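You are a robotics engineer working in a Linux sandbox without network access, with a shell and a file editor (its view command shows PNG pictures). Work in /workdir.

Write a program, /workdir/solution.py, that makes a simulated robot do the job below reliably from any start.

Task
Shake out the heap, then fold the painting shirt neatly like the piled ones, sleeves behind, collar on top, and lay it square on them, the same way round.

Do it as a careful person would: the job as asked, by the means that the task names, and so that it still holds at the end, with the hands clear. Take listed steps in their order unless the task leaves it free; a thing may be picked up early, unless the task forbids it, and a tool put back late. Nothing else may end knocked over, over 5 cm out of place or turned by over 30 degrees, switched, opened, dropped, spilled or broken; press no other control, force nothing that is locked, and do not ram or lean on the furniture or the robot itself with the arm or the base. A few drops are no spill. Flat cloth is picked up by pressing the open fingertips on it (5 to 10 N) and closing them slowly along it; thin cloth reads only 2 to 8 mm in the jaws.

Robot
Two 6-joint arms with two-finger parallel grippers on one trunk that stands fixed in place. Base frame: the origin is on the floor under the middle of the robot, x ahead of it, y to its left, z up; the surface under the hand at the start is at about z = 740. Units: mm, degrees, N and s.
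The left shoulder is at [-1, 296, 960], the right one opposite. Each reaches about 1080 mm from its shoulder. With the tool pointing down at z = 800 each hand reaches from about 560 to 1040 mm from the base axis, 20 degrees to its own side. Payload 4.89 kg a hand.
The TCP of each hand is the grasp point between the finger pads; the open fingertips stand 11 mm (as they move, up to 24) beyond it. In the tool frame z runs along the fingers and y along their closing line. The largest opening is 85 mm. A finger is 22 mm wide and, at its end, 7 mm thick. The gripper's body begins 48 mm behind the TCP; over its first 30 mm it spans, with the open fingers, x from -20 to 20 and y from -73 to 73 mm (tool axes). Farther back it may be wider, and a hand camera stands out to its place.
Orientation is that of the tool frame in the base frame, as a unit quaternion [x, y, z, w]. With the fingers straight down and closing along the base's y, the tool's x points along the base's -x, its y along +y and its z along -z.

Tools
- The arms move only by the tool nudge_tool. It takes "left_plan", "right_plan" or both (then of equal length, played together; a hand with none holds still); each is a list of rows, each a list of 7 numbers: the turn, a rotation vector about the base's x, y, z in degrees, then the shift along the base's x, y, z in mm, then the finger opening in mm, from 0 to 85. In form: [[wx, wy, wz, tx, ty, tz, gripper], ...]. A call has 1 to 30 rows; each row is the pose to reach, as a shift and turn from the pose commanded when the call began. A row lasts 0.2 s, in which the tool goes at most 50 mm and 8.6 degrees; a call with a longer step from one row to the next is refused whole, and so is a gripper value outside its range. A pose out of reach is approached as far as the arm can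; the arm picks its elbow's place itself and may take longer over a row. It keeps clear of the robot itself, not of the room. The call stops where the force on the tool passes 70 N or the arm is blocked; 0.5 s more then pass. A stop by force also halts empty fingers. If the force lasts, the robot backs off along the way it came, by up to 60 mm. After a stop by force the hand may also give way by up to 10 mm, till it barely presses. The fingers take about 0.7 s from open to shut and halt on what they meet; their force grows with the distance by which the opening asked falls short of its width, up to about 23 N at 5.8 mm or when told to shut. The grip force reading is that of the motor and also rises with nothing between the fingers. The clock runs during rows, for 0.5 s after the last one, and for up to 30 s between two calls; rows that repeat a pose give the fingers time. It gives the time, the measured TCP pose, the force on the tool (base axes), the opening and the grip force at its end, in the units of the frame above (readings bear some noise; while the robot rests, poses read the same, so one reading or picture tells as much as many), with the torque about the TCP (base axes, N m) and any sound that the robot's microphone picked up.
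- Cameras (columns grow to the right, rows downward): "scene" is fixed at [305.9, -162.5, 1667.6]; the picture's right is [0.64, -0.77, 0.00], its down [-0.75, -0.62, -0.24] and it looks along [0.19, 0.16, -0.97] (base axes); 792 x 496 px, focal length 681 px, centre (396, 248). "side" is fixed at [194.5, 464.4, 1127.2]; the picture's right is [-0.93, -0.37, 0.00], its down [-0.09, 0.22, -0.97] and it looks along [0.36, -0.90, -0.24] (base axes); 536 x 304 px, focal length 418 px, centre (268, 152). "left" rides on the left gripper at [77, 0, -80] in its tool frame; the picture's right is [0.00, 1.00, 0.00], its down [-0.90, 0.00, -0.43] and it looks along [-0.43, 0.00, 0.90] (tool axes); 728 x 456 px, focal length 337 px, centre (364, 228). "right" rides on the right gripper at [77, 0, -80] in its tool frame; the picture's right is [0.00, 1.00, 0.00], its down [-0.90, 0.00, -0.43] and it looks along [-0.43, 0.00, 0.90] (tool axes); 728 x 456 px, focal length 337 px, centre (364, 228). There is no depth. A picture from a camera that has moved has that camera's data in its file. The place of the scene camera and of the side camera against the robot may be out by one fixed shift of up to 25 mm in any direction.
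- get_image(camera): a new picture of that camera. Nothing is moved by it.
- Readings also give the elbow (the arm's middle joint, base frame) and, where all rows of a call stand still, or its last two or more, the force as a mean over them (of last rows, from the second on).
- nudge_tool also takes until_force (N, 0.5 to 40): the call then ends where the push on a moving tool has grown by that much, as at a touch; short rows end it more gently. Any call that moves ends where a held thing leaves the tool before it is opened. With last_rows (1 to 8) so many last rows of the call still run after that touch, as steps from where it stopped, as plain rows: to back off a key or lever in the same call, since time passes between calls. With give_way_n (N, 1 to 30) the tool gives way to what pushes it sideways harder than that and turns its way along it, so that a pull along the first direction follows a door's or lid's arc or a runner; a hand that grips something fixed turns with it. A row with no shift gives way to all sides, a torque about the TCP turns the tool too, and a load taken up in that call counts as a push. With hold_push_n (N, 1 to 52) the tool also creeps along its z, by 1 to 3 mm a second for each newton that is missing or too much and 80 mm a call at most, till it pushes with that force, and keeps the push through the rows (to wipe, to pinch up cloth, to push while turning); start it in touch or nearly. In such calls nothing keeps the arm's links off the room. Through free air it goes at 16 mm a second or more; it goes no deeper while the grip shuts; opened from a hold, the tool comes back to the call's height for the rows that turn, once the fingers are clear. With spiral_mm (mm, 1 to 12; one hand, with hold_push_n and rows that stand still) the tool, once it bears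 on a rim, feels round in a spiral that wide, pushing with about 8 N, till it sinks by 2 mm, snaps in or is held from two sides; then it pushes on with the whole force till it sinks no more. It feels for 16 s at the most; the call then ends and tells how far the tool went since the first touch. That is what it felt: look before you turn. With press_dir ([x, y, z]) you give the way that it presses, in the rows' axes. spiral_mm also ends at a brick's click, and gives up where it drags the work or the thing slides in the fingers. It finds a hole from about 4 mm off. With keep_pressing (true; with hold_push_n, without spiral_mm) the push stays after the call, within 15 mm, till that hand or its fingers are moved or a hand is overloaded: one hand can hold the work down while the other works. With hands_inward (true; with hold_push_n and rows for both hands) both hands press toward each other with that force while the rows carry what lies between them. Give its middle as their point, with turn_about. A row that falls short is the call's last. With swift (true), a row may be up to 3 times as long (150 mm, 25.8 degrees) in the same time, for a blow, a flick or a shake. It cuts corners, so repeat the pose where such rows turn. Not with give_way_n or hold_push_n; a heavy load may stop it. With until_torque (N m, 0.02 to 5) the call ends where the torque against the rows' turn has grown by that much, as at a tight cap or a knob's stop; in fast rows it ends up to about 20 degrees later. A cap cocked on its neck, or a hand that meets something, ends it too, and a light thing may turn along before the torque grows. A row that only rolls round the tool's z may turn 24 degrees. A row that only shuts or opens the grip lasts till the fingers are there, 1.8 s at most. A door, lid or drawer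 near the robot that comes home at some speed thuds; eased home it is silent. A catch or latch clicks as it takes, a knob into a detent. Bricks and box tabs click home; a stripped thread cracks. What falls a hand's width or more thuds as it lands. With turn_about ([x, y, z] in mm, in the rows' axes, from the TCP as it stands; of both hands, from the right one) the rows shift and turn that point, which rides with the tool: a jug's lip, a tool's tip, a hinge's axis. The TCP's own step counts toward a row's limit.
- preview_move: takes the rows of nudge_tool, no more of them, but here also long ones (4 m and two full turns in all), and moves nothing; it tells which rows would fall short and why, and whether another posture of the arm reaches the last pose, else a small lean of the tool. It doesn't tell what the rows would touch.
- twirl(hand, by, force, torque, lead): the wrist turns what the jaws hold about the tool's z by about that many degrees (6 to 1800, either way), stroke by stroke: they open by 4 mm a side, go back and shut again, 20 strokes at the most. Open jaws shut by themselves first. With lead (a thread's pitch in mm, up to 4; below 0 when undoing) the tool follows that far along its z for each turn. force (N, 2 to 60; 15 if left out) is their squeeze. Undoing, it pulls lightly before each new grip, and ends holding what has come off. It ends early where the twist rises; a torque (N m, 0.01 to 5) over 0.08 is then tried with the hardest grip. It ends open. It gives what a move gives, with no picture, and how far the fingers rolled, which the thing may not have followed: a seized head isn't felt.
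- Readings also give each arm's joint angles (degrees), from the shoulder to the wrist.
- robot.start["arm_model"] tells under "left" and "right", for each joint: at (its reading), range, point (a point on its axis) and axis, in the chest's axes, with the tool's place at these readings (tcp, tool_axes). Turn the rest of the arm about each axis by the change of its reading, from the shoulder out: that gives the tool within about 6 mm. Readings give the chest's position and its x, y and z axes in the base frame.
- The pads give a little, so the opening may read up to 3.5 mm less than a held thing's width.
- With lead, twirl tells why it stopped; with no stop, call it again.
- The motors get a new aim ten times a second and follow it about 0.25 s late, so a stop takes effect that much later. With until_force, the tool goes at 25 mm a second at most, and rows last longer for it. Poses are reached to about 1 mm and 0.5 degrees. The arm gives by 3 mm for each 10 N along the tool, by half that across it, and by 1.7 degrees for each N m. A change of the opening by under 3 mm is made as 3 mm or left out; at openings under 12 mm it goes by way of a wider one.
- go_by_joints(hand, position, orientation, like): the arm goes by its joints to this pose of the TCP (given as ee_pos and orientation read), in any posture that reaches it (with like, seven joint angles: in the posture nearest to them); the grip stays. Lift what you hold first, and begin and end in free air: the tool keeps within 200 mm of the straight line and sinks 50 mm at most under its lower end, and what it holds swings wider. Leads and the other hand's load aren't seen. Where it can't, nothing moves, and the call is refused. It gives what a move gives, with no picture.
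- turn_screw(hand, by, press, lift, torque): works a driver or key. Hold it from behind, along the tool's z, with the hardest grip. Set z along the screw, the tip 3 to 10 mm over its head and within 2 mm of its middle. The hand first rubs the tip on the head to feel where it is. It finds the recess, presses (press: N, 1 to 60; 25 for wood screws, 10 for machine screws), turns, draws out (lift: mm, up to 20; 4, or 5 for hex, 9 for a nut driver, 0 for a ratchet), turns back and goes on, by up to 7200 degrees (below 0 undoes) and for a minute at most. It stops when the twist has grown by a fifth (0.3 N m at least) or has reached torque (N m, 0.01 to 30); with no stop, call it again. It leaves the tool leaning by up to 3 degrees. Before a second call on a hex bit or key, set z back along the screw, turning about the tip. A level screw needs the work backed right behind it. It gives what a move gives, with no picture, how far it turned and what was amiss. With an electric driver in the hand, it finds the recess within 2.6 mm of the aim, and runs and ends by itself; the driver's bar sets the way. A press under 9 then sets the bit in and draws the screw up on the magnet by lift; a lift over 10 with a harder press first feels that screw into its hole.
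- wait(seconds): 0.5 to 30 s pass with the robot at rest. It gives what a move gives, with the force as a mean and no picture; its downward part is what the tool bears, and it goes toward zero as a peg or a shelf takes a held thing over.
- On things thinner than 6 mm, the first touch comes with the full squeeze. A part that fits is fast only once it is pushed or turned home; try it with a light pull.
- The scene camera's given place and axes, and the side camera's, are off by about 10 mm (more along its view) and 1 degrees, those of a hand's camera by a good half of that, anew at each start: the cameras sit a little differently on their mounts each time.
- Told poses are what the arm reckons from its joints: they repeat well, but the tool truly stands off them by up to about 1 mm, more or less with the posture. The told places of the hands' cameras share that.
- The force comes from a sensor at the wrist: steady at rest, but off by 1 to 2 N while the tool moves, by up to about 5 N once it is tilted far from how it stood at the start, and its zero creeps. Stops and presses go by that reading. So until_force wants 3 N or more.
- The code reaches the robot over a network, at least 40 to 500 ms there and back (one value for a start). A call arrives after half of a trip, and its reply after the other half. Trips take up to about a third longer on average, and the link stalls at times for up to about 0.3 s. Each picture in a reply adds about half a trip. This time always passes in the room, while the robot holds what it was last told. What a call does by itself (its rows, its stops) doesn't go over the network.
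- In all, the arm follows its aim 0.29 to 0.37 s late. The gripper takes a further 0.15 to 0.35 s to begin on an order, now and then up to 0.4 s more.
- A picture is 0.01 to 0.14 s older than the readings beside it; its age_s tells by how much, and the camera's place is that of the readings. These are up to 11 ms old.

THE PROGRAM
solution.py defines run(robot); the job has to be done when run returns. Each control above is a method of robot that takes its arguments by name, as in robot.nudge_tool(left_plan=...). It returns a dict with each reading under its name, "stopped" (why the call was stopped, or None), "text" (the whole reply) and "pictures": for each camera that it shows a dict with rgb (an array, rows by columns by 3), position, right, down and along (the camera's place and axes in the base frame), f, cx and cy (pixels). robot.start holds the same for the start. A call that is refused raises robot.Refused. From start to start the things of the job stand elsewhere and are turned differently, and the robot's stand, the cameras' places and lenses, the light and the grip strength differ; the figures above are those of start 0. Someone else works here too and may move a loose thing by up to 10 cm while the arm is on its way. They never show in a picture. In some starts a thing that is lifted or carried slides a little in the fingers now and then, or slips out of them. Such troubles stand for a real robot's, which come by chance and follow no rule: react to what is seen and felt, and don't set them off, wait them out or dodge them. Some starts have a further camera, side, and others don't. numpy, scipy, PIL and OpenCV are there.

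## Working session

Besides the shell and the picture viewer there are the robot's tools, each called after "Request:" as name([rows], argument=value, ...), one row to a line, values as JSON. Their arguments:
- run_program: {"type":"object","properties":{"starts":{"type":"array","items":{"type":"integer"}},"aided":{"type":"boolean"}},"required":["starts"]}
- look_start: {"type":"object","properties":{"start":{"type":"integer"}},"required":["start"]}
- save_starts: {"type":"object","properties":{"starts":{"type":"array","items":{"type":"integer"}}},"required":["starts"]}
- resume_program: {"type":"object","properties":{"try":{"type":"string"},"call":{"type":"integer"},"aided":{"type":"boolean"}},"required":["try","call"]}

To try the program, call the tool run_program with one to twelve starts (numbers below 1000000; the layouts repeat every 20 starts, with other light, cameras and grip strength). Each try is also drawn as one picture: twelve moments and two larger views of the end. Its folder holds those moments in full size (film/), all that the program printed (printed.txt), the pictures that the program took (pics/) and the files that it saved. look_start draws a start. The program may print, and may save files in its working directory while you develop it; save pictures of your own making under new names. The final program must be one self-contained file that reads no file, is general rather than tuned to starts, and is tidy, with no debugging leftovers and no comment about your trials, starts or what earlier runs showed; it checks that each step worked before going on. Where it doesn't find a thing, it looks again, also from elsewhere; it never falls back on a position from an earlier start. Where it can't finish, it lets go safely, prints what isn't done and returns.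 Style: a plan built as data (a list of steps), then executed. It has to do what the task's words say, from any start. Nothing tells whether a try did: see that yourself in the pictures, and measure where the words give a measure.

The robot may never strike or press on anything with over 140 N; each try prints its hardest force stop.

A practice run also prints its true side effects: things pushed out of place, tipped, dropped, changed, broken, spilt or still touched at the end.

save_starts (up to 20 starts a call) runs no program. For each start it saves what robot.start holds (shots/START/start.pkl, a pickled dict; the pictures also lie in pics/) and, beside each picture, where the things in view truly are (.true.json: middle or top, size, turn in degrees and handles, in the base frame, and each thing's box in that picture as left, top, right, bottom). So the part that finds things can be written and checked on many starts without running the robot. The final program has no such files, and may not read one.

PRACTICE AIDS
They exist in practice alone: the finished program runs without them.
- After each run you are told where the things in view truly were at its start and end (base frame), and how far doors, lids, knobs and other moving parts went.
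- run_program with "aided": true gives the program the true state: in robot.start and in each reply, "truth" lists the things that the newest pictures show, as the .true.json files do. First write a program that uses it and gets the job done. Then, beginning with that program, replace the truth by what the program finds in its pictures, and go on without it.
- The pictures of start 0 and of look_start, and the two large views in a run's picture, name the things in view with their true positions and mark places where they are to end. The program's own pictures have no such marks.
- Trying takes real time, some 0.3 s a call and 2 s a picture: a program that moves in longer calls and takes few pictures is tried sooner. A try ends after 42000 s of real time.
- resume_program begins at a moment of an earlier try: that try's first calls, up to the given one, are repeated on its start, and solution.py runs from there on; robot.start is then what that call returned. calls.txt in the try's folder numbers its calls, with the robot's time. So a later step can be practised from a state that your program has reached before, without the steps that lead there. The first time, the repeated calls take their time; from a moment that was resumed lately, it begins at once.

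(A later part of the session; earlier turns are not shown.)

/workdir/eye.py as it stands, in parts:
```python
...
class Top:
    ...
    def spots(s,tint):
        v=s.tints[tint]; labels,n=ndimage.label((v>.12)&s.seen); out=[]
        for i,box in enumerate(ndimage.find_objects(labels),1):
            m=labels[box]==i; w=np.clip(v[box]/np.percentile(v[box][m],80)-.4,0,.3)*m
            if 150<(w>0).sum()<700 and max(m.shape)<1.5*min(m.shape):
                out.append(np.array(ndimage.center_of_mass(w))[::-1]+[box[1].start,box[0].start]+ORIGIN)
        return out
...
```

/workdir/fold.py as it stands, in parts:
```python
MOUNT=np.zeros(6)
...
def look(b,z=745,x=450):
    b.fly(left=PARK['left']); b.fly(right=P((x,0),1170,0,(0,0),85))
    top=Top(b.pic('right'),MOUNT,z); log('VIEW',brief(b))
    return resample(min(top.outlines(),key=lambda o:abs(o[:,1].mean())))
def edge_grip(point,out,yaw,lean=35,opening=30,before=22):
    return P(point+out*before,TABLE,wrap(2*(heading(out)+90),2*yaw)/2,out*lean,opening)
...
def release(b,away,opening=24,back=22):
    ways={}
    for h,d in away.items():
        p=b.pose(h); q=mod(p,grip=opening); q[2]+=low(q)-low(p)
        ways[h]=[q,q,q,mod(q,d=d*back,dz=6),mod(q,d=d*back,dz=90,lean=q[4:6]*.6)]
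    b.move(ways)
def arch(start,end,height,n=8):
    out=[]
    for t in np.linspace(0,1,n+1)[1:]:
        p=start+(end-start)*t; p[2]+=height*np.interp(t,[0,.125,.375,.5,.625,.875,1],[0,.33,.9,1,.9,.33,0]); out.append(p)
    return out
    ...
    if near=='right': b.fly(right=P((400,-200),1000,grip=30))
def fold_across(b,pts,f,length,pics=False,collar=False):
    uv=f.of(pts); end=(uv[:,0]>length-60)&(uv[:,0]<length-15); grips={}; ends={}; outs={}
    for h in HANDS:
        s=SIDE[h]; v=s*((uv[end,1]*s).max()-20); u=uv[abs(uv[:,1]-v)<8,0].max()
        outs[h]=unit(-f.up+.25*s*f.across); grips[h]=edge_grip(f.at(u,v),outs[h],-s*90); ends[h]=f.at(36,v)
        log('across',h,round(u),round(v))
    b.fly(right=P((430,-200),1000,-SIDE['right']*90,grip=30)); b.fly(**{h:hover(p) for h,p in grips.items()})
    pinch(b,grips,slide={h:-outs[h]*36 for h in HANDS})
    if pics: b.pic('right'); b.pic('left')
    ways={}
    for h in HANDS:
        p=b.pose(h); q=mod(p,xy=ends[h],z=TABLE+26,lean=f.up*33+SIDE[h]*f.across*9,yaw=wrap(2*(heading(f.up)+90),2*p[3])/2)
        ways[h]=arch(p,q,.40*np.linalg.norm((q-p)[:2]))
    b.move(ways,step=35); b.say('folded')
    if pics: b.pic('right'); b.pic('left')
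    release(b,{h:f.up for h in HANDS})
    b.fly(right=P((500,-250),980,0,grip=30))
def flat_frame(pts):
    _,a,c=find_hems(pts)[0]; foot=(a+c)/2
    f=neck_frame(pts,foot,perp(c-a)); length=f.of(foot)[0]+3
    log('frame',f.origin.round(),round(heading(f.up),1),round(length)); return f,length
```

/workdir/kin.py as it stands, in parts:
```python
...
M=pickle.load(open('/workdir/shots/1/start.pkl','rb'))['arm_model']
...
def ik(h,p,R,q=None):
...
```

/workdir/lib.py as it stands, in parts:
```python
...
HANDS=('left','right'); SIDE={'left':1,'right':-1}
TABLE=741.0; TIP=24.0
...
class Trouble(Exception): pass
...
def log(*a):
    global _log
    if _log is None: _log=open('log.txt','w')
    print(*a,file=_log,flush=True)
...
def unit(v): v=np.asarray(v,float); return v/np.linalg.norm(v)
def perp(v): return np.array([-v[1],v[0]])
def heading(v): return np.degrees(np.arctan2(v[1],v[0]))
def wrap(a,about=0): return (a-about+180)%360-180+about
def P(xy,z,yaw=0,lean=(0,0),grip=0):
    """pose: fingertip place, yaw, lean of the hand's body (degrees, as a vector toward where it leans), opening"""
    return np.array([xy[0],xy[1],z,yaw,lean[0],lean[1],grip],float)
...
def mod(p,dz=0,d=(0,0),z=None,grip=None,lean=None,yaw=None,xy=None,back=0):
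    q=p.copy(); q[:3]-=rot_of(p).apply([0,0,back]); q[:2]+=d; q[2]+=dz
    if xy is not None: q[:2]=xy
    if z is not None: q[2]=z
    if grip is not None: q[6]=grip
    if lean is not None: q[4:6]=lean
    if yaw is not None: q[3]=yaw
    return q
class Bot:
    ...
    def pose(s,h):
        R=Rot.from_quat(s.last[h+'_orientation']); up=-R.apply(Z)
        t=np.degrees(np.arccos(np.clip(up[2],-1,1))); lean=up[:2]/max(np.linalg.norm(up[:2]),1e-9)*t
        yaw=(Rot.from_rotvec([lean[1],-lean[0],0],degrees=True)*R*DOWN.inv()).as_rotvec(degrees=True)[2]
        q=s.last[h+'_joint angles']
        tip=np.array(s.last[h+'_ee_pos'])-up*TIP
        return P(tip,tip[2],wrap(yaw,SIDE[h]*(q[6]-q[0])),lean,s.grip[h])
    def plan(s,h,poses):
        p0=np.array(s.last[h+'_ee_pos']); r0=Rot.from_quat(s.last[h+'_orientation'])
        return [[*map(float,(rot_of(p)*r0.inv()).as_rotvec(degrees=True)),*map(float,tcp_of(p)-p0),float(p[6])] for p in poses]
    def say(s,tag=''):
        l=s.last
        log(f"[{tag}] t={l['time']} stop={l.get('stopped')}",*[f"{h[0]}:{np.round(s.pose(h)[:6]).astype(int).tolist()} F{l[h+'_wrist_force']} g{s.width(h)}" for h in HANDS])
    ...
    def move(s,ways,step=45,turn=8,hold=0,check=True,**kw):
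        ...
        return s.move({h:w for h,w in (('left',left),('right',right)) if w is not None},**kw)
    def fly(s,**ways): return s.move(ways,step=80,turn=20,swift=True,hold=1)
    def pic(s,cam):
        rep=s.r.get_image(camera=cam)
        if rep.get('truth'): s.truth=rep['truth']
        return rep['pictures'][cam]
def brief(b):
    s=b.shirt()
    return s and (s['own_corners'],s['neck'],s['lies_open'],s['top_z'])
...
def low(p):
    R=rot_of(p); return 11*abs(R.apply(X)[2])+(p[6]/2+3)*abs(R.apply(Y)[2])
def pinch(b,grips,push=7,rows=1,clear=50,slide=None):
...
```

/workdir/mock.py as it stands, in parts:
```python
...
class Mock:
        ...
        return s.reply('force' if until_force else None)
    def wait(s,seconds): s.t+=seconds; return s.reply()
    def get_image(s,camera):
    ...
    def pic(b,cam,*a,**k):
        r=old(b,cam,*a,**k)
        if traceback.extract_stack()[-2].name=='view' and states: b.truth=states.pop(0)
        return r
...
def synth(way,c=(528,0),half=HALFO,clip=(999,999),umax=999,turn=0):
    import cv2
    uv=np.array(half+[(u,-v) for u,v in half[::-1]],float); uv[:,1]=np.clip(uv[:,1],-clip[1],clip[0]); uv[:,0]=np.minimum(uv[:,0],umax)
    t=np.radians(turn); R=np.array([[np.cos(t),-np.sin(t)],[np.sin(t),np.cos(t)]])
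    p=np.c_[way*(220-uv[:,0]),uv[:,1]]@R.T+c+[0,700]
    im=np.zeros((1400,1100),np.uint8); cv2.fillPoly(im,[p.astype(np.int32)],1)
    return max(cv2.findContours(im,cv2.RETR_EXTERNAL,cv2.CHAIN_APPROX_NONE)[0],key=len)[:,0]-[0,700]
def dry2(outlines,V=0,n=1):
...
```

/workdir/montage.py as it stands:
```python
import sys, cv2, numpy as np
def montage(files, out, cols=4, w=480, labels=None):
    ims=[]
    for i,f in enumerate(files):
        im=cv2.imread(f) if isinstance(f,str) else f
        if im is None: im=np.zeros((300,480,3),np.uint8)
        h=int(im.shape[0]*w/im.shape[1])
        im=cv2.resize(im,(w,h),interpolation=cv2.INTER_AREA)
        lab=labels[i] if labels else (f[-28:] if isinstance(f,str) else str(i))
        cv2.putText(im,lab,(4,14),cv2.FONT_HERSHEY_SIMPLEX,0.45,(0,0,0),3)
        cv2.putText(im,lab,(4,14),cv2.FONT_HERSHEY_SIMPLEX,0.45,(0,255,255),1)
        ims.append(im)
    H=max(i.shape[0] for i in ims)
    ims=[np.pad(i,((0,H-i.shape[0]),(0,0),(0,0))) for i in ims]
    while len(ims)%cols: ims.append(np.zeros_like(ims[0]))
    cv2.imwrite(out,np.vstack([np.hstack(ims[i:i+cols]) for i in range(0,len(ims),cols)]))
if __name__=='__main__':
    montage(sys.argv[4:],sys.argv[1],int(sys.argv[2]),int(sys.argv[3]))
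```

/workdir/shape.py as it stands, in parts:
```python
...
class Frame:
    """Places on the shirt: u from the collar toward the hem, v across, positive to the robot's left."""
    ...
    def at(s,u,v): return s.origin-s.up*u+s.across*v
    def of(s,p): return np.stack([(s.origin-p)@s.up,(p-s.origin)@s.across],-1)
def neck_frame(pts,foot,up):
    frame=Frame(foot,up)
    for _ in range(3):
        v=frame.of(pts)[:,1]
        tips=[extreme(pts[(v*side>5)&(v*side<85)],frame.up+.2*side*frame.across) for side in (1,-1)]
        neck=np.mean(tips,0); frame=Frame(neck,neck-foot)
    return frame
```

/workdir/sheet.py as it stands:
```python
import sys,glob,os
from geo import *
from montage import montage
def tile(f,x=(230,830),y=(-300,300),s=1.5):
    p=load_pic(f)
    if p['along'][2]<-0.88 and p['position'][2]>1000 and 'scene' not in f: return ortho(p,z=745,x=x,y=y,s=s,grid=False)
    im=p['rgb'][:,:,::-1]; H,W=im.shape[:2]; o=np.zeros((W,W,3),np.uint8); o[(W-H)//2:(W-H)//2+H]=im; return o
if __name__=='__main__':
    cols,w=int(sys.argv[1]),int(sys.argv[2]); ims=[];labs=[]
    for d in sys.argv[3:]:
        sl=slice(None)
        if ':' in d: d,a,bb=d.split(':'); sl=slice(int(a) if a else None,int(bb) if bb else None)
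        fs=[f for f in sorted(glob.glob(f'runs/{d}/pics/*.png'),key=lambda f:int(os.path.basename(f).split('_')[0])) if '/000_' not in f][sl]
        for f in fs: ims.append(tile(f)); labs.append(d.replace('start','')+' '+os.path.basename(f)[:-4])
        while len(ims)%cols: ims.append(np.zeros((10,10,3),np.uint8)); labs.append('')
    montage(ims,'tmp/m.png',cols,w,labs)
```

View /workdir/tmp/m.png

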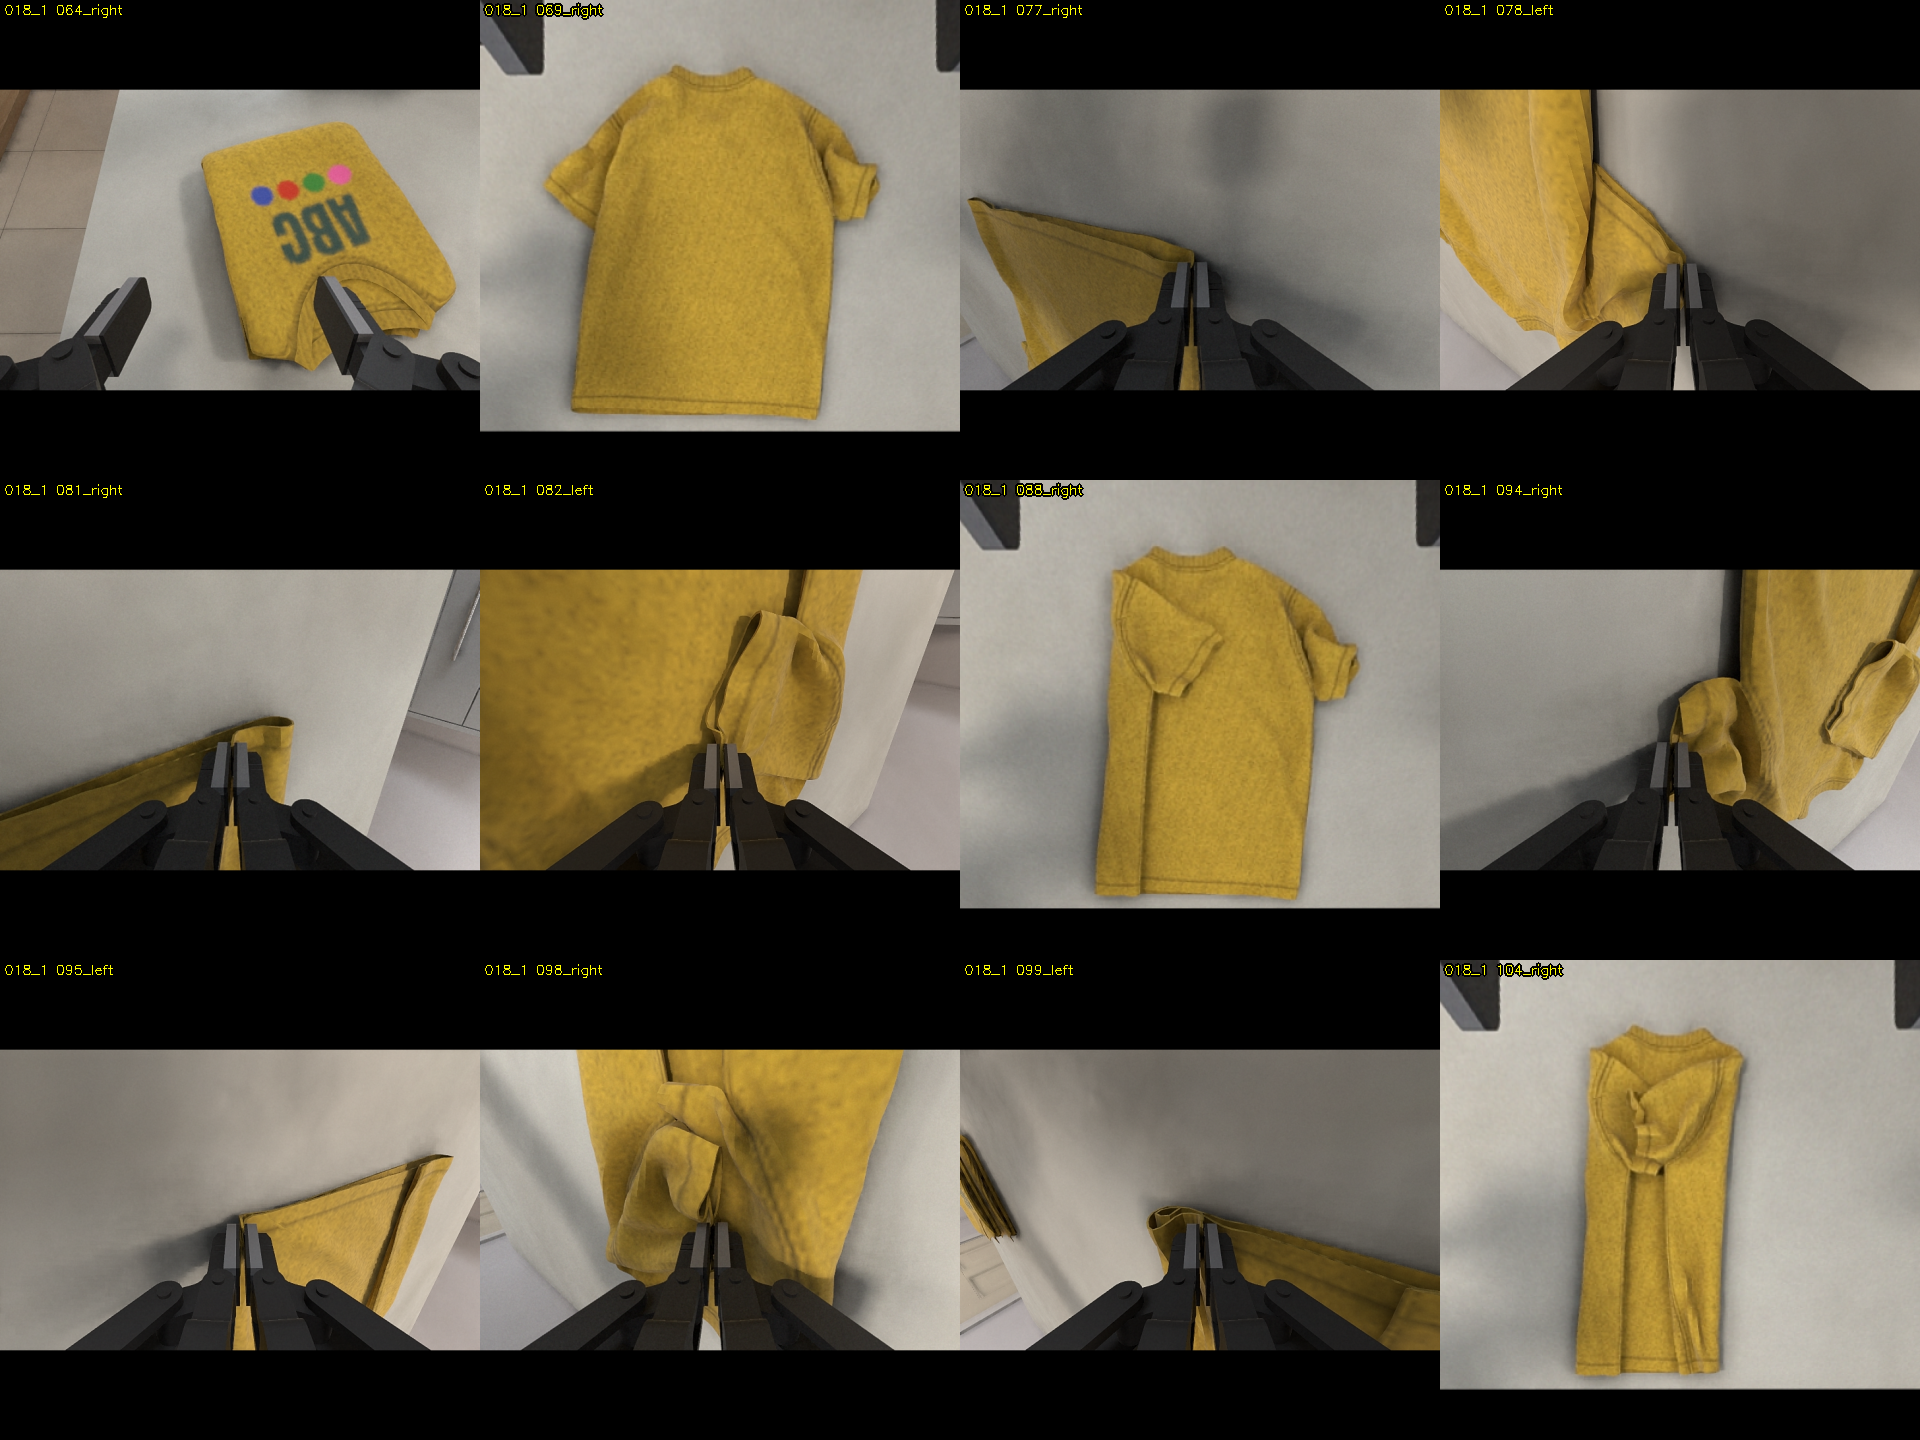

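```bash
cd /workdir && python3 - <<'EOF'
import re
s=open('lib.py').read()
s=s.replace("    def fly(s,**ways)","""    def reaches(s,ways):
        text=s.r.preview_move(**{h+'_plan':s.plan(h,np.atleast_2d(w)) for h,w in ways.items()})['text']
        if 'short' in text: log('preview',text[:200])
        return 'short' not in text
    def fly(s,**ways)""")
open('lib.py','w').write(s)
s=open('mock.py').read()
s=s.replace("    def wait(s,seconds)","""    def preview_move(s,left_plan=None,right_plan=None):
        plans={h:p for h,p in(('left',left_plan),('right',right_plan)) if p}; q=dict(s.q)
        for i in range(len(next(iter(plans.values())))):
            for h,pl in plans.items():
                q[h],e=kin.ik(h,s.p[h]+pl[i][3:6],Rot.from_rotvec(pl[i][:3],degrees=True)*s.R[h],q[h])
                if e>2 or not 10<q[h][2]<158: return {'text':f'{h} row {i} would fall short'}
        return {'text':'every row is in reach'}
    def wait(s,seconds)""")
open('mock.py','w').write(s)
s=open('fold.py').read()
a=s.index('def fold_across'); e=s.index('def flat_frame')
s=s[:a]+'''def best_lean(b,make,leans=(35,30,25,20,14,8,0)):
    for lean in leans:
        if b.reaches(make(lean)): log('lean',lean); return lean
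    raise Trouble('out of reach')
def fold_across(b,pts,f,length,pics=False,collar=False,U=36):
    uv=f.of(pts); end=(uv[:,0]>length-60)&(uv[:,0]<length-15); spots={}; ends={}; outs={}
    for h in HANDS:
        s=SIDE[h]; v=s*((uv[end,1]*s).max()-20); u=uv[abs(uv[:,1]-v)<8,0].max()
        outs[h]=unit(-f.up+.2*s*f.across); spots[h]=f.at(u,v); ends[h]=f.at(U,v)
        log('across',h,round(u),round(v))
    grips=lambda lean:{h:edge_grip(spots[h],outs[h],-SIDE[h]*90,lean) for h in HANDS}
    b.fly(right=P((430,-200),1000,90,grip=30),left=P((430,200),1000,-90,grip=30))
    g=grips(best_lean(b,lambda lean:{h:[mod(p,dz=60),p] for h,p in grips(lean).items()}))
    b.fly(**{h:mod(p,dz=60) for h,p in g.items()})
    pinch(b,g,slide={h:-outs[h]*36 for h in HANDS},clear=20)
    if pics: b.pic('right'); b.pic('left')
    def path(lean):
        ways={}
        for h in HANDS:
            p=b.pose(h); q=mod(p,xy=ends[h],z=TABLE+24,lean=f.up*lean+SIDE[h]*f.across*7,yaw=wrap(2*(heading(f.up)+90),2*p[3])/2)
            ways[h]=arch(p,q,.40*np.linalg.norm((q-p)[:2]))
        return ways
    lean=best_lean(b,lambda lean:{h:w+[mod(w[-1],d=f.up*22,dz=15)] for h,w in path(lean).items()})
    b.move(path(lean),step=35); b.say('folded')
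    if pics: b.pic('right'); b.pic('left')
    release(b,{h:f.up for h in HANDS})
    b.fly(right=P((500,-250),980,0,grip=30))
'''+s[e:]
s=s.replace("mod(q,d=d*back,dz=90,lean=q[4:6]*.6)]","mod(q,d=d*back,dz=40,lean=q[4:6]*.75),mod(q,d=d*back,dz=90,lean=q[4:6]*.4)]")
open('fold.py','w').write(s)
EOF
cat > exp.py <<'EOF'
def run(robot):
    global MOUNT
    b=Bot(robot); MOUNT=np.array([3.62, 4.62, 1.02, 0.15, 0.21, 0.38])
    try:
        pts=look(b); f=Frame(np.array([748.,17.]),(np.cos(np.radians(-3.2)),np.sin(np.radians(-3.2)))); length=434
        uv=f.of(pts); log([(u,uv[abs(uv[:,0]-u)<3,1].max().round(),uv[abs(uv[:,0]-u)<3,1].min().round()) for u in range(40,430,30)])
        fold_across(b,pts,f,length,pics=True)
        pts=look(b)
    except Trouble as e: print('trouble',e); log('trouble',e)
EOF
cat lib.py eye.py shape.py fold.py exp.py > solution.py && python3 -c "
from mock import *
dry2([synth(1,c=(528,28),clip=(95,95),turn=-3.2)])
"; cat tmp/log.txt | cut -c1-200 | head -30
```

```text
call 4 run:347 fold_across:323 {'left elbow': (6, [279, 124, 822])}
call 5 run:347 fold_across:324 pinch:111 {'left elbow': (4, [279, 124, 791])}
call 6 run:347 fold_across:324 pinch:118 {'left elbow': (5, [279, 124, 775])}
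V 0 time 26 calls 11
VIEW None
[(40, np.float64(92.0), np.float64(-94.0)), (70, np.float64(93.0), np.float64(-97.0)), (100, np.float64(94.0), np.float64(-97.0)), (130, np.float64(93.0), np.float64(-97.0)), (160, np.float64(93.0), n
across left 441 74
across right 441 -77
preview left row 0 would fall short
lean 30
[pinched] t=13.1 stop=None l:[325, 112, 754, -105, -29, 8] F[0, 0, 0] g3.5 r:[318, -33, 754, 98, -30, -4] F[0, 0, 0] g3.5
lean 35
[folded] t=17.8 stop=None l:[716, 93, 765, -93, 35, 5] F[0, 0, 0] g3.5 r:[708, -58, 765, 87, 35, -9] F[0, 0, 0] g3.5
VIEW None
```

Request:
resume_program(try="runs/018_start1", call=82, aided=true)

```text
start 1: the program ran to its end; ended at 160 s after 19 calls; force stops 0; side effects: none; picture: runs/019_start1/film.png
truly, at the start (base frame, mm): yellow painting shirt middle [417.0, -129.0, 772.0], its own corners (two of the hem, then the upper outer ends) [[496.0, -124.0, 741.0], [424.0, -133.0, 741.0], [368.0, -31.0, 741.0], [472.0, -206.0, 741.0]], the middle of its top edge [333.0, -107.0, 745.0], 20% lying open; folded painting shirt middle [409.0, -575.0, 771.0], turned -74.0 degrees; folded painting shirt middle [419.0, -563.0, 750.0], turned -77.0 degrees
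truly, at the end (base frame, mm): yellow painting shirt middle [631.0, 26.0, 754.0], its own corners (two of the hem, then the upper outer ends) [[721.0, -26.0, 750.0], [721.0, 63.0, 753.0], [652.0, -8.0, 747.0], [663.0, 60.0, 757.0]], the middle of its top edge [753.0, 19.0, 745.0], 27% lying open
```

```bash
cd /workdir && cat runs/019_start1/log.txt | sed 's/np.float64//g' | cut -c1-600; cat runs/019_start1/calls.txt | tail -20 | tr '\n' ';'; python3 sheet.py 3 640 019_start1:-6:
```

```text
VIEW ([[318.0, -6.0, 751.0], [319.0, 80.0, 753.0], [637.0, -6.0, 749.0], [643.0, 62.0, 758.0]], [743.0, 17.0, 743.0], 0.5, 772.0)
[(40, (98.0), (-89.0)), (70, (97.0), (-86.0)), (100, (98.0), (-81.0)), (130, (95.0), (-79.0)), (160, (95.0), (-78.0)), (190, (97.0), (-77.0)), (220, (95.0), (-77.0)), (250, (92.0), (-76.0)), (280, (93.0), (-76.0)), (310, (94.0), (-77.0)), (340, (95.0), (-77.0)), (370, (96.0), (-78.0)), (400, (97.0), (-80.0))]
across left 438 78
across right 428 -60
lean 35
[pinched] t=143.3 stop=None l:[328, 115, 745, -104, -34, 9] F[-0.5, 0.3, 6.3] g2.4 r:[332, -17, 746, 98, -35, -5] F[-0.9, -1.7, 6.9] g3.2
lean 35
[folded] t=148.7 stop=None l:[716, 97, 763, -93, 35, 5] F[-0.7, -0.8, 0.1] g2.0 r:[708, -41, 762, 87, 35, -9] F[0.2, 1.5, 1.3] g2.8
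VIEW ([[721.0, -26.0, 750.0], [721.0, 63.0, 753.0], [652.0, -8.0, 747.0], [663.0, 60.0, 757.0]], [753.0, 19.0, 745.0], 0.27, 781.0)
82 130.2 s get_image;83 131.5 s nudge_tool;84 132.7 s nudge_tool;85 132.8 s get_image;86 135.2 s nudge_tool;87 135.4 s preview_move;88 137.5 s nudge_tool;89 138.9 s nudge_tool;90 143.3 s nudge_tool;91 143.4 s get_image;92 143.6 s get_image;93 143.9 s preview_move;94 148.7 s nudge_tool;95 148.8 s get_image;96 149.0 s get_image;97 152.4 s nudge_tool;98 155.2 s nudge_tool;99 157.4 s nudge_tool;100 159.2 s nudge_tool;101 159.4 s get_image;
```

View /workdir/tmp/m.png

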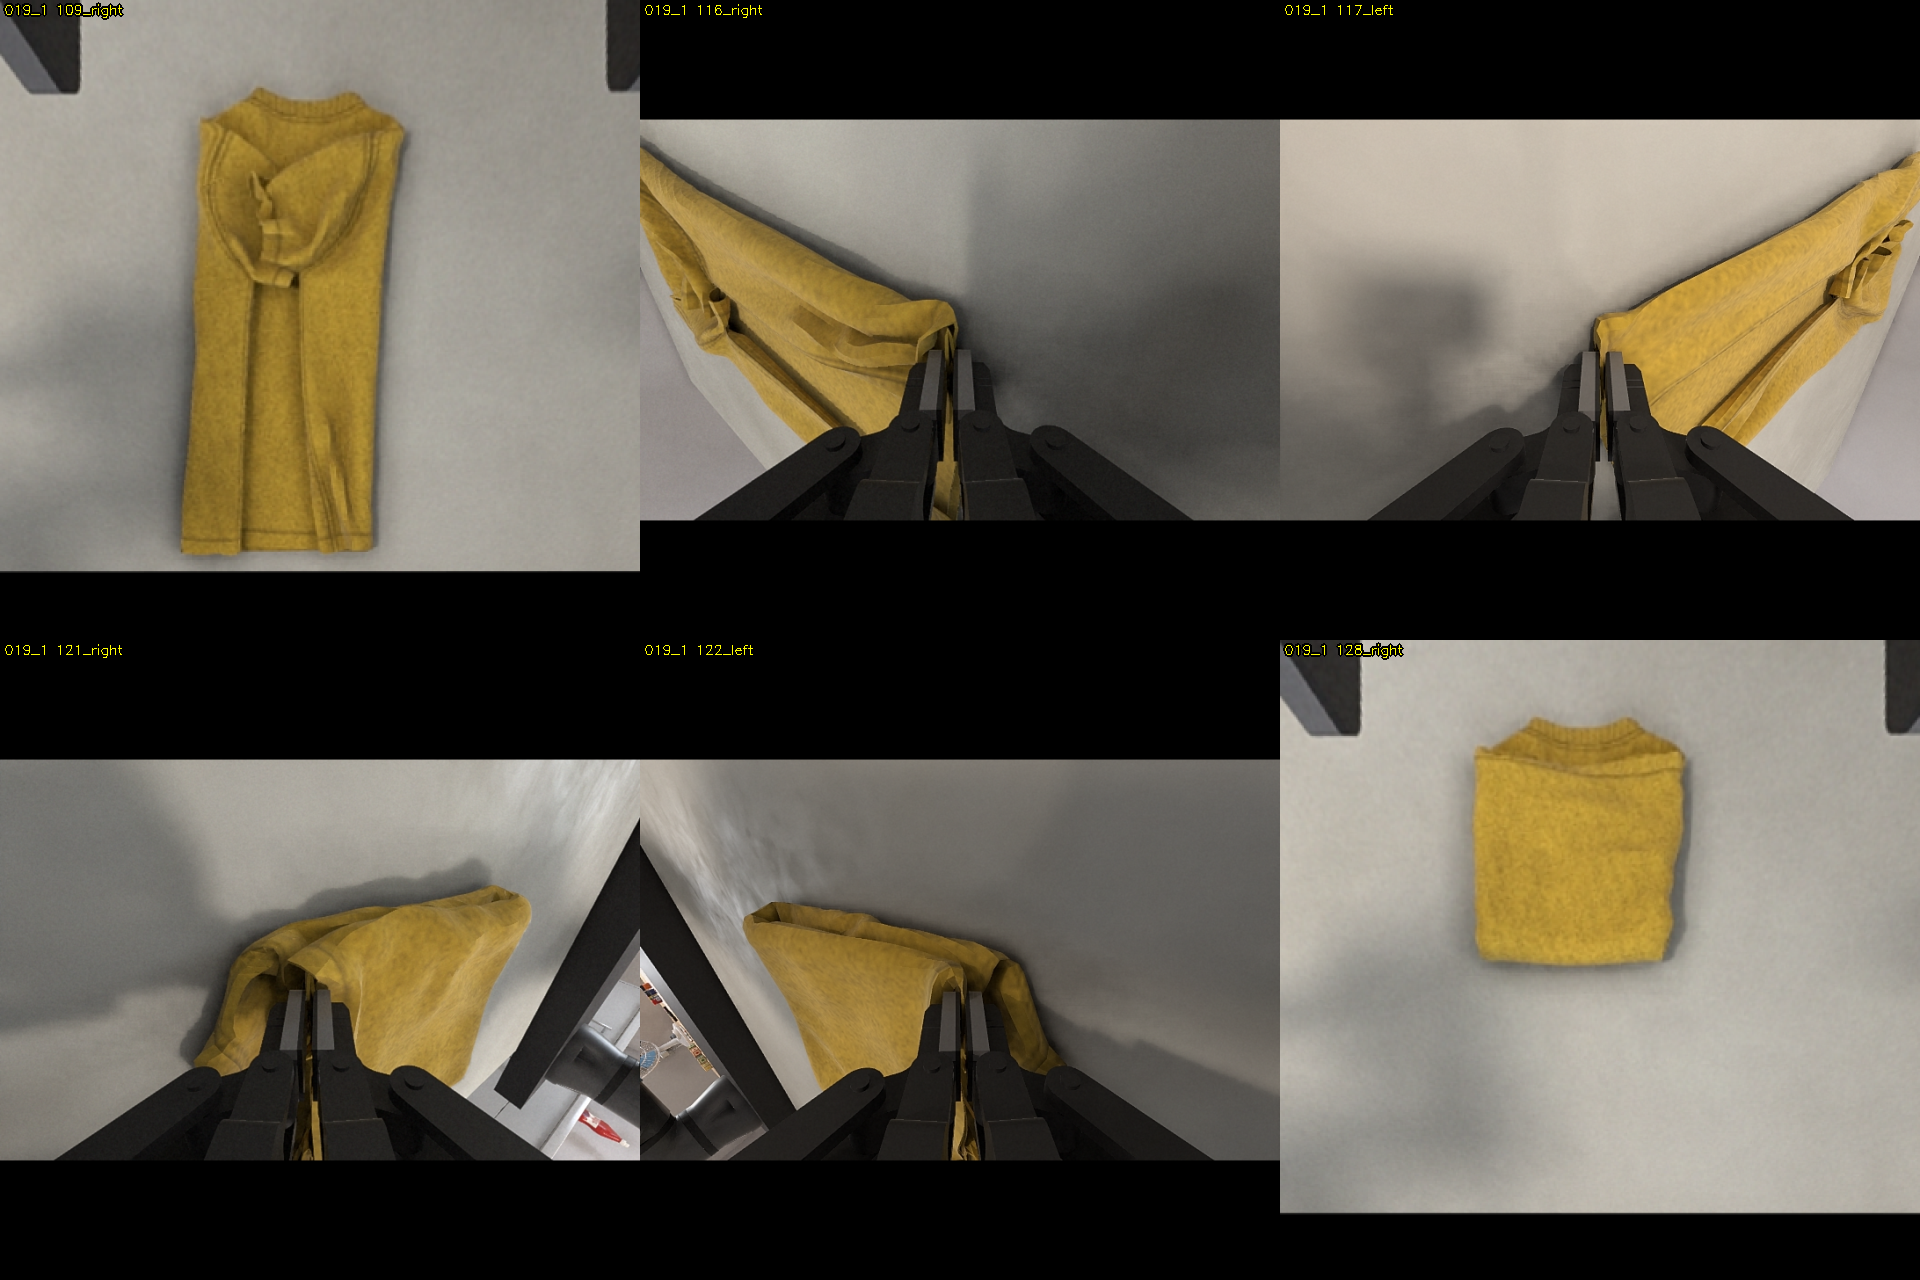

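```bash
cd /workdir && python3 -c "
import kin; print(kin.M['right']['range'])" && python3 - <<'EOF'
s=open('/workdir/lib.py').read()
s=s.replace("        if rep.get('truth'): s.truth=rep['truth']\n","        if rep.get('truth'): s.truth=rep['truth']; log('   pic',cam,brief(s))\n")
open('/workdir/lib.py','w').write(s)
EOF
cat >> fold.py <<'EOF'
def pile_frame(row):
    up=perp(unit(row[3,:2]-row[0,:2])); return Frame(row[:,:2].mean(0)+up*155.5,up)
def bundle_frame(pts,up):
    f=Frame(pts.mean(0),up); uv=f.of(pts); back=uv[:,0].max()
    end=uv[(uv[:,0]>back-50)&(uv[:,0]<back-15),1]
    foot=f.at(back,(end.max()+end.min())/2); f=neck_frame(pts,foot,up)
    log('bundle',f.origin.round(),round(heading(f.up),1),round(f.of(foot)[0])); return f,f.of(foot)[0]
def carry(b,pts,f,length,pile,top,opening=50,before=22,slide=50,pics=False,ENDLEAN=50):
    uv=f.of(pts); u0=uv[abs(uv[:,1])<10,0].min(); spot=f.at(u0,0); log('neckline',u0)
    yaw0=90
    grip=lambda lean:edge_grip(spot,f.up,yaw0,lean,opening,before)
    b.fly(right=P((560,-100),950,yaw0,grip=opening))
    g=grip(best_lean(b,lambda lean:{'right':[mod(grip(lean),dz=60),grip(lean)]}))
    b.fly(right=mod(g,dz=60))
    if pics:
        b.fly(left=P((spot[0]-40,230),830,-90,(0,50),85))
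    b.move({'right':mod(g,dz=low(g)+4)})
    q=b.pose('right'); b.move({'right':[q,q,q]+[mod(q,d=-f.up*slide*i/4) for i in (1,2,3,4)]},hold_push_n=7,press_dir=[0,0,-1]); b.say('slid')
    if pics: b.pic('right'); b.pic('left')
    q=b.pose('right'); b.move({'right':[q,mod(q,grip=0)]},hold_push_n=7,press_dir=[0,0,-1]); b.say('pinched')
    if pics: b.pic('right'); b.pic('left')
    q=b.pose('right'); ug=f.of(q[:2])[0]; L=length-ug; log('ug',ug,L)
    high=top+L+45
    b.move({'right':[mod(q,d=-f.up*L*.3,dz=L*.6,lean=q[4:6]*.5),mod(q,d=-f.up*L*.8,z=high,lean=(0,0))]},step=35); b.say('hung')
    if pics: b.pic('right'); b.pic('left')
    yaw=q[3]+wrap(heading(pile.up)-heading(f.up)+180,-90)
    end=pile.at(ug+(229-length)/2,0); foot=end-pile.up*(L+12)
    b.move({'right':mod(b.pose('right'),xy=foot,yaw=yaw,lean=pile.up*15)},step=35); b.say('over')
    if pics: b.fly(left=P((520,-200),850,-90,(0,50),85)); b.pic('left')
    way=[P(foot+pile.up*(L+12)*a,top+12+L*c,yaw,pile.up*l) for a,c,l in ((0,1,15),(.3,.85,25),(.6,.58,37),(.85,.24,47),(.95,.06,ENDLEAN),(1,0.02,ENDLEAN))]
    b.move({'right':way[:3]},step=25)
    if pics: b.pic('left')
    b.move({'right':way[3:]},step=25); b.say('laid')
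    if pics: b.pic('right'); b.pic('left')
    release(b,{'right':pile.up},back=35)
    if pics: b.pic('left')
    b.fly(right=P(pile.at(40,0),1060,0,(15,0),85)); b.pic('right')
EOF
cat > exp.py <<'EOF'
def run(robot):
    global MOUNT
    b=Bot(robot); MOUNT=np.array([3.62, 4.62, 1.02, 0.15, 0.21, 0.38])
    row=np.array([[357.5, -545.6, 776.3], [365.3, -571.2, 774.6], [372.8, -596.9, 773.5], [380.2, -622.7, 775.4]])
    try:
        pts=look(b,750); f,length=bundle_frame(pts,(1,-.05))
        carry(b,pts,f,length,pile_frame(row),778,pics=True)
    except Trouble as e: print('trouble',e); log('trouble',e)
EOF
cat lib.py eye.py shape.py fold.py exp.py > solution.py && python3 -c "
from mock import *
dry2([synth(1,c=(545,22),clip=(95,95),umax=230,turn=-1)])
"; cat tmp/log.txt | cut -c1-200 | head -30
```

```text
[[-170.0, 170.0], [-95.0, 112.0], [0.0, 0.0], [2.0, 164.0], [-66.0, 273.0], [-170.0, 170.0], [-175.0, 175.0]]
V 0 time 38 calls 16
VIEW None
bundle [762.  18.] -1.2 230
neckline 10.769339384136245
preview right row 0 would fall short
preview right row 0 would fall short
preview right row 0 would fall short
preview right row 0 would fall short
lean 14
[slid] t=15.2 stop=None l:[711, 230, 830, -90, 0, 50] F[0, 0, 0] g85.0 r:[723, 19, 752, 89, 14, 0] F[0, 0, 0] g50.0
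[pinched] t=18.8 stop=None l:[711, 230, 830, -90, 0, 50] F[0, 0, 0] g85.0 r:[723, 19, 752, 89, 14, 0] F[0, 0, 0] g3.5
ug 38.76933938413627 191.57356948824673
[hung] t=21.5 stop=None l:[711, 230, 830, -90, 0, 50] F[0, 0, 0] g85.0 r:[570, 22, 1015, 89, 0, 0] F[0, 0, 0] g3.5
[over] t=27.3 stop=None l:[711, 230, 830, -90, 0, 50] F[0, 0, 0] g85.0 r:[286, -608, 1015, -74, 14, 4] F[0, 0, 0] g3.5
[laid] t=34.0 stop=None l:[520, -200, 850, -90, 0, 50] F[0, 0, 0] g85.0 r:[482, -551, 794, -74, 48, 14] F[0, 0, 0] g3.5
```

Request:
resume_program(try="runs/019_start1", call=101, aided=true)

```text
start 1: the program ran to its end; ended at 202 s after 33 calls; force stops 0; side effects: none; picture: runs/020_start1/film.png
truly, at the start (base frame, mm): yellow painting shirt middle [417.0, -129.0, 772.0], its own corners (two of the hem, then the upper outer ends) [[496.0, -124.0, 741.0], [424.0, -133.0, 741.0], [368.0, -31.0, 741.0], [472.0, -206.0, 741.0]], the middle of its top edge [333.0, -107.0, 745.0], 20% lying open; folded painting shirt middle [409.0, -575.0, 771.0], turned -74.0 degrees; folded painting shirt middle [419.0, -563.0, 750.0], turned -77.0 degrees
truly, at the end (base frame, mm): yellow painting shirt middle [352.0, -515.0, 787.0], its own corners (two of the hem, then the upper outer ends) [[308.0, -353.0, 751.0], [409.0, -368.0, 746.0], [286.0, -540.0, 805.0], [262.0, -538.0, 782.0]], the middle of its top edge [487.0, -544.0, 803.0], 33% lying open; folded painting shirt middle [409.0, -575.0, 771.0], turned -74.0 degrees; folded painting shirt middle [419.0, -563.0, 750.0], turned -77.0 degrees
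```

```bash
cd /workdir && cat runs/020_start1/log.txt | sed 's/np.float64//g' | cut -c1-300; python3 - <<'EOF'
import glob
from montage import montage
fs=sorted(glob.glob('runs/020_start1/pics/*.png'))
fs=[f for f in fs if int(f.split('/')[-1][:3])>128]
montage(fs,'tmp/m.png',4,480)
EOF
```

```text
   pic right ([[721.0, -26.0, 750.0], [721.0, 63.0, 753.0], [652.0, -8.0, 747.0], [663.0, 60.0, 757.0]], [753.0, 19.0, 745.0], 0.27, 781.0)
VIEW ([[721.0, -26.0, 750.0], [721.0, 63.0, 753.0], [652.0, -8.0, 747.0], [663.0, 60.0, 757.0]], [753.0, 19.0, 745.0], 0.27, 781.0)
bundle [754.  22.] -2.9 225
neckline 7.4612105474528585
preview right hand would fall short: row 1, 2 (row 1: joint 3 at its end (1 is at the shoulder); short by 50.0 mm and 6.0 degrees; no clear posture reaches the last pose from here; it does with the tool turne
preview right hand would fall short: row 1, 2 (row 1: joint 3 at its end (1 is at the shoulder); short by 35.0 mm and 4.0 degrees; no clear posture reaches the last pose from here; it does with the tool turne
preview right hand would fall short: row 1, 2 (row 1: joint 3 at its end (1 is at the shoulder); short by 18.0 mm and 2.0 degrees; no clear posture reaches the last pose from here; it does with the tool turne
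lean 20
[slid] t=172.8 stop=None l:[707, 230, 830, -90, 0, 50] F[-1.1, 0.3, 0.4] g85.2 r:[719, 24, 747, 87, 20, -1] F[2.9, 0.7, 5.1] g50.4
   pic right ([[720.0, -25.0, 750.0], [720.0, 63.0, 752.0], [652.0, -8.0, 747.0], [662.0, 60.0, 757.0]], [744.0, 20.0, 746.0], 0.27, 781.0)
   pic left ([[720.0, -25.0, 750.0], [720.0, 63.0, 752.0], [652.0, -8.0, 747.0], [662.0, 60.0, 757.0]], [744.0, 20.0, 746.0], 0.27, 781.0)
[pinched] t=179.2 stop=None l:[707, 230, 830, -90, 0, 50] F[-1.0, 0.3, 0.7] g85.2 r:[719, 24, 742, 88, 20, -1] F[-0.9, 0.4, 6.3] g3.2
   pic right ([[721.0, -23.0, 749.0], [720.0, 60.0, 752.0], [652.0, -8.0, 747.0], [664.0, 59.0, 757.0]], [724.0, 17.0, 754.0], 0.26, 781.0)
   pic left ([[721.0, -23.0, 749.0], [720.0, 60.0, 752.0], [652.0, -8.0, 747.0], [664.0, 59.0, 757.0]], [724.0, 17.0, 754.0], 0.26, 781.0)
ug 35.693763904563944 189.5090562255865
[hung] t=182.6 stop=None l:[707, 230, 830, -90, 0, 50] F[-1.1, 0.3, 0.5] g85.2 r:[567, 31, 1010, 87, 0, 0] F[-0.1, -0.5, 0.0] g3.2
   pic right ([[489.0, -91.0, 750.0], [452.0, -10.0, 769.0], [546.0, 21.0, 833.0], [525.0, 5.0, 791.0]], [568.0, 25.0, 1023.0], 0.23, 1023.0)
   pic left ([[489.0, -91.0, 750.0], [452.0, -10.0, 769.0], [545.0, 20.0, 833.0], [524.0, 0.0, 791.0]], [568.0, 25.0, 1023.0], 0.23, 1023.0)
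[over] t=189.1 stop=None l:[707, 230, 830, -90, 0, 50] F[-0.9, 0.1, 0.8] g85.2 r:[288, -608, 1010, -73, 14, 4] F[0.0, 0.7, 0.1] g2.8
   pic left ([[308.0, -353.0, 751.0], [409.0, -368.0, 746.0], [254.0, -538.0, 814.0], [219.0, -576.0, 789.0]], [288.0, -599.0, 1022.0], 0.29, 1022.0)
   pic left ([[307.0, -353.0, 751.0], [409.0, -368.0, 746.0], [260.0, -552.0, 777.0], [233.0, -571.0, 753.0]], [409.0, -565.0, 910.0], 0.31, 910.0)
[laid] t=196.7 stop=None l:[520, -200, 850, -90, 0, 50] F[-1.1, 0.1, 0.7] g85.2 r:[483, -551, 794, -73, 48, 14] F[-0.7, 1.6, 2.1] g3.2
   pic right ([[308.0, -353.0, 751.0], [409.0, -368.0, 746.0], [290.0, -536.0, 809.0], [264.0, -537.0, 789.0]], [489.0, -542.0, 802.0], 0.33, 835.0)
   pic left ([[308.0, -353.0, 751.0], [409.0, -368.0, 746.0], [290.0, -536.0, 809.0], [264.0, -537.0, 789.0]], [489.0, -542.0, 802.0], 0.33, 835.0)
   pic left ([[308.0, -353.0, 751.0], [409.0, -368.0, 746.0], [286.0, -540.0, 805.0], [262.0, -538.0, 782.0]], [487.0, -544.0, 803.0], 0.33, 835.0)
   pic right ([[308.0, -353.0, 751.0], [409.0, -368.0, 746.0], [286.0, -540.0, 805.0], [262.0, -538.0, 782.0]], [487.0, -544.0, 803.0], 0.33, 835.0)
```

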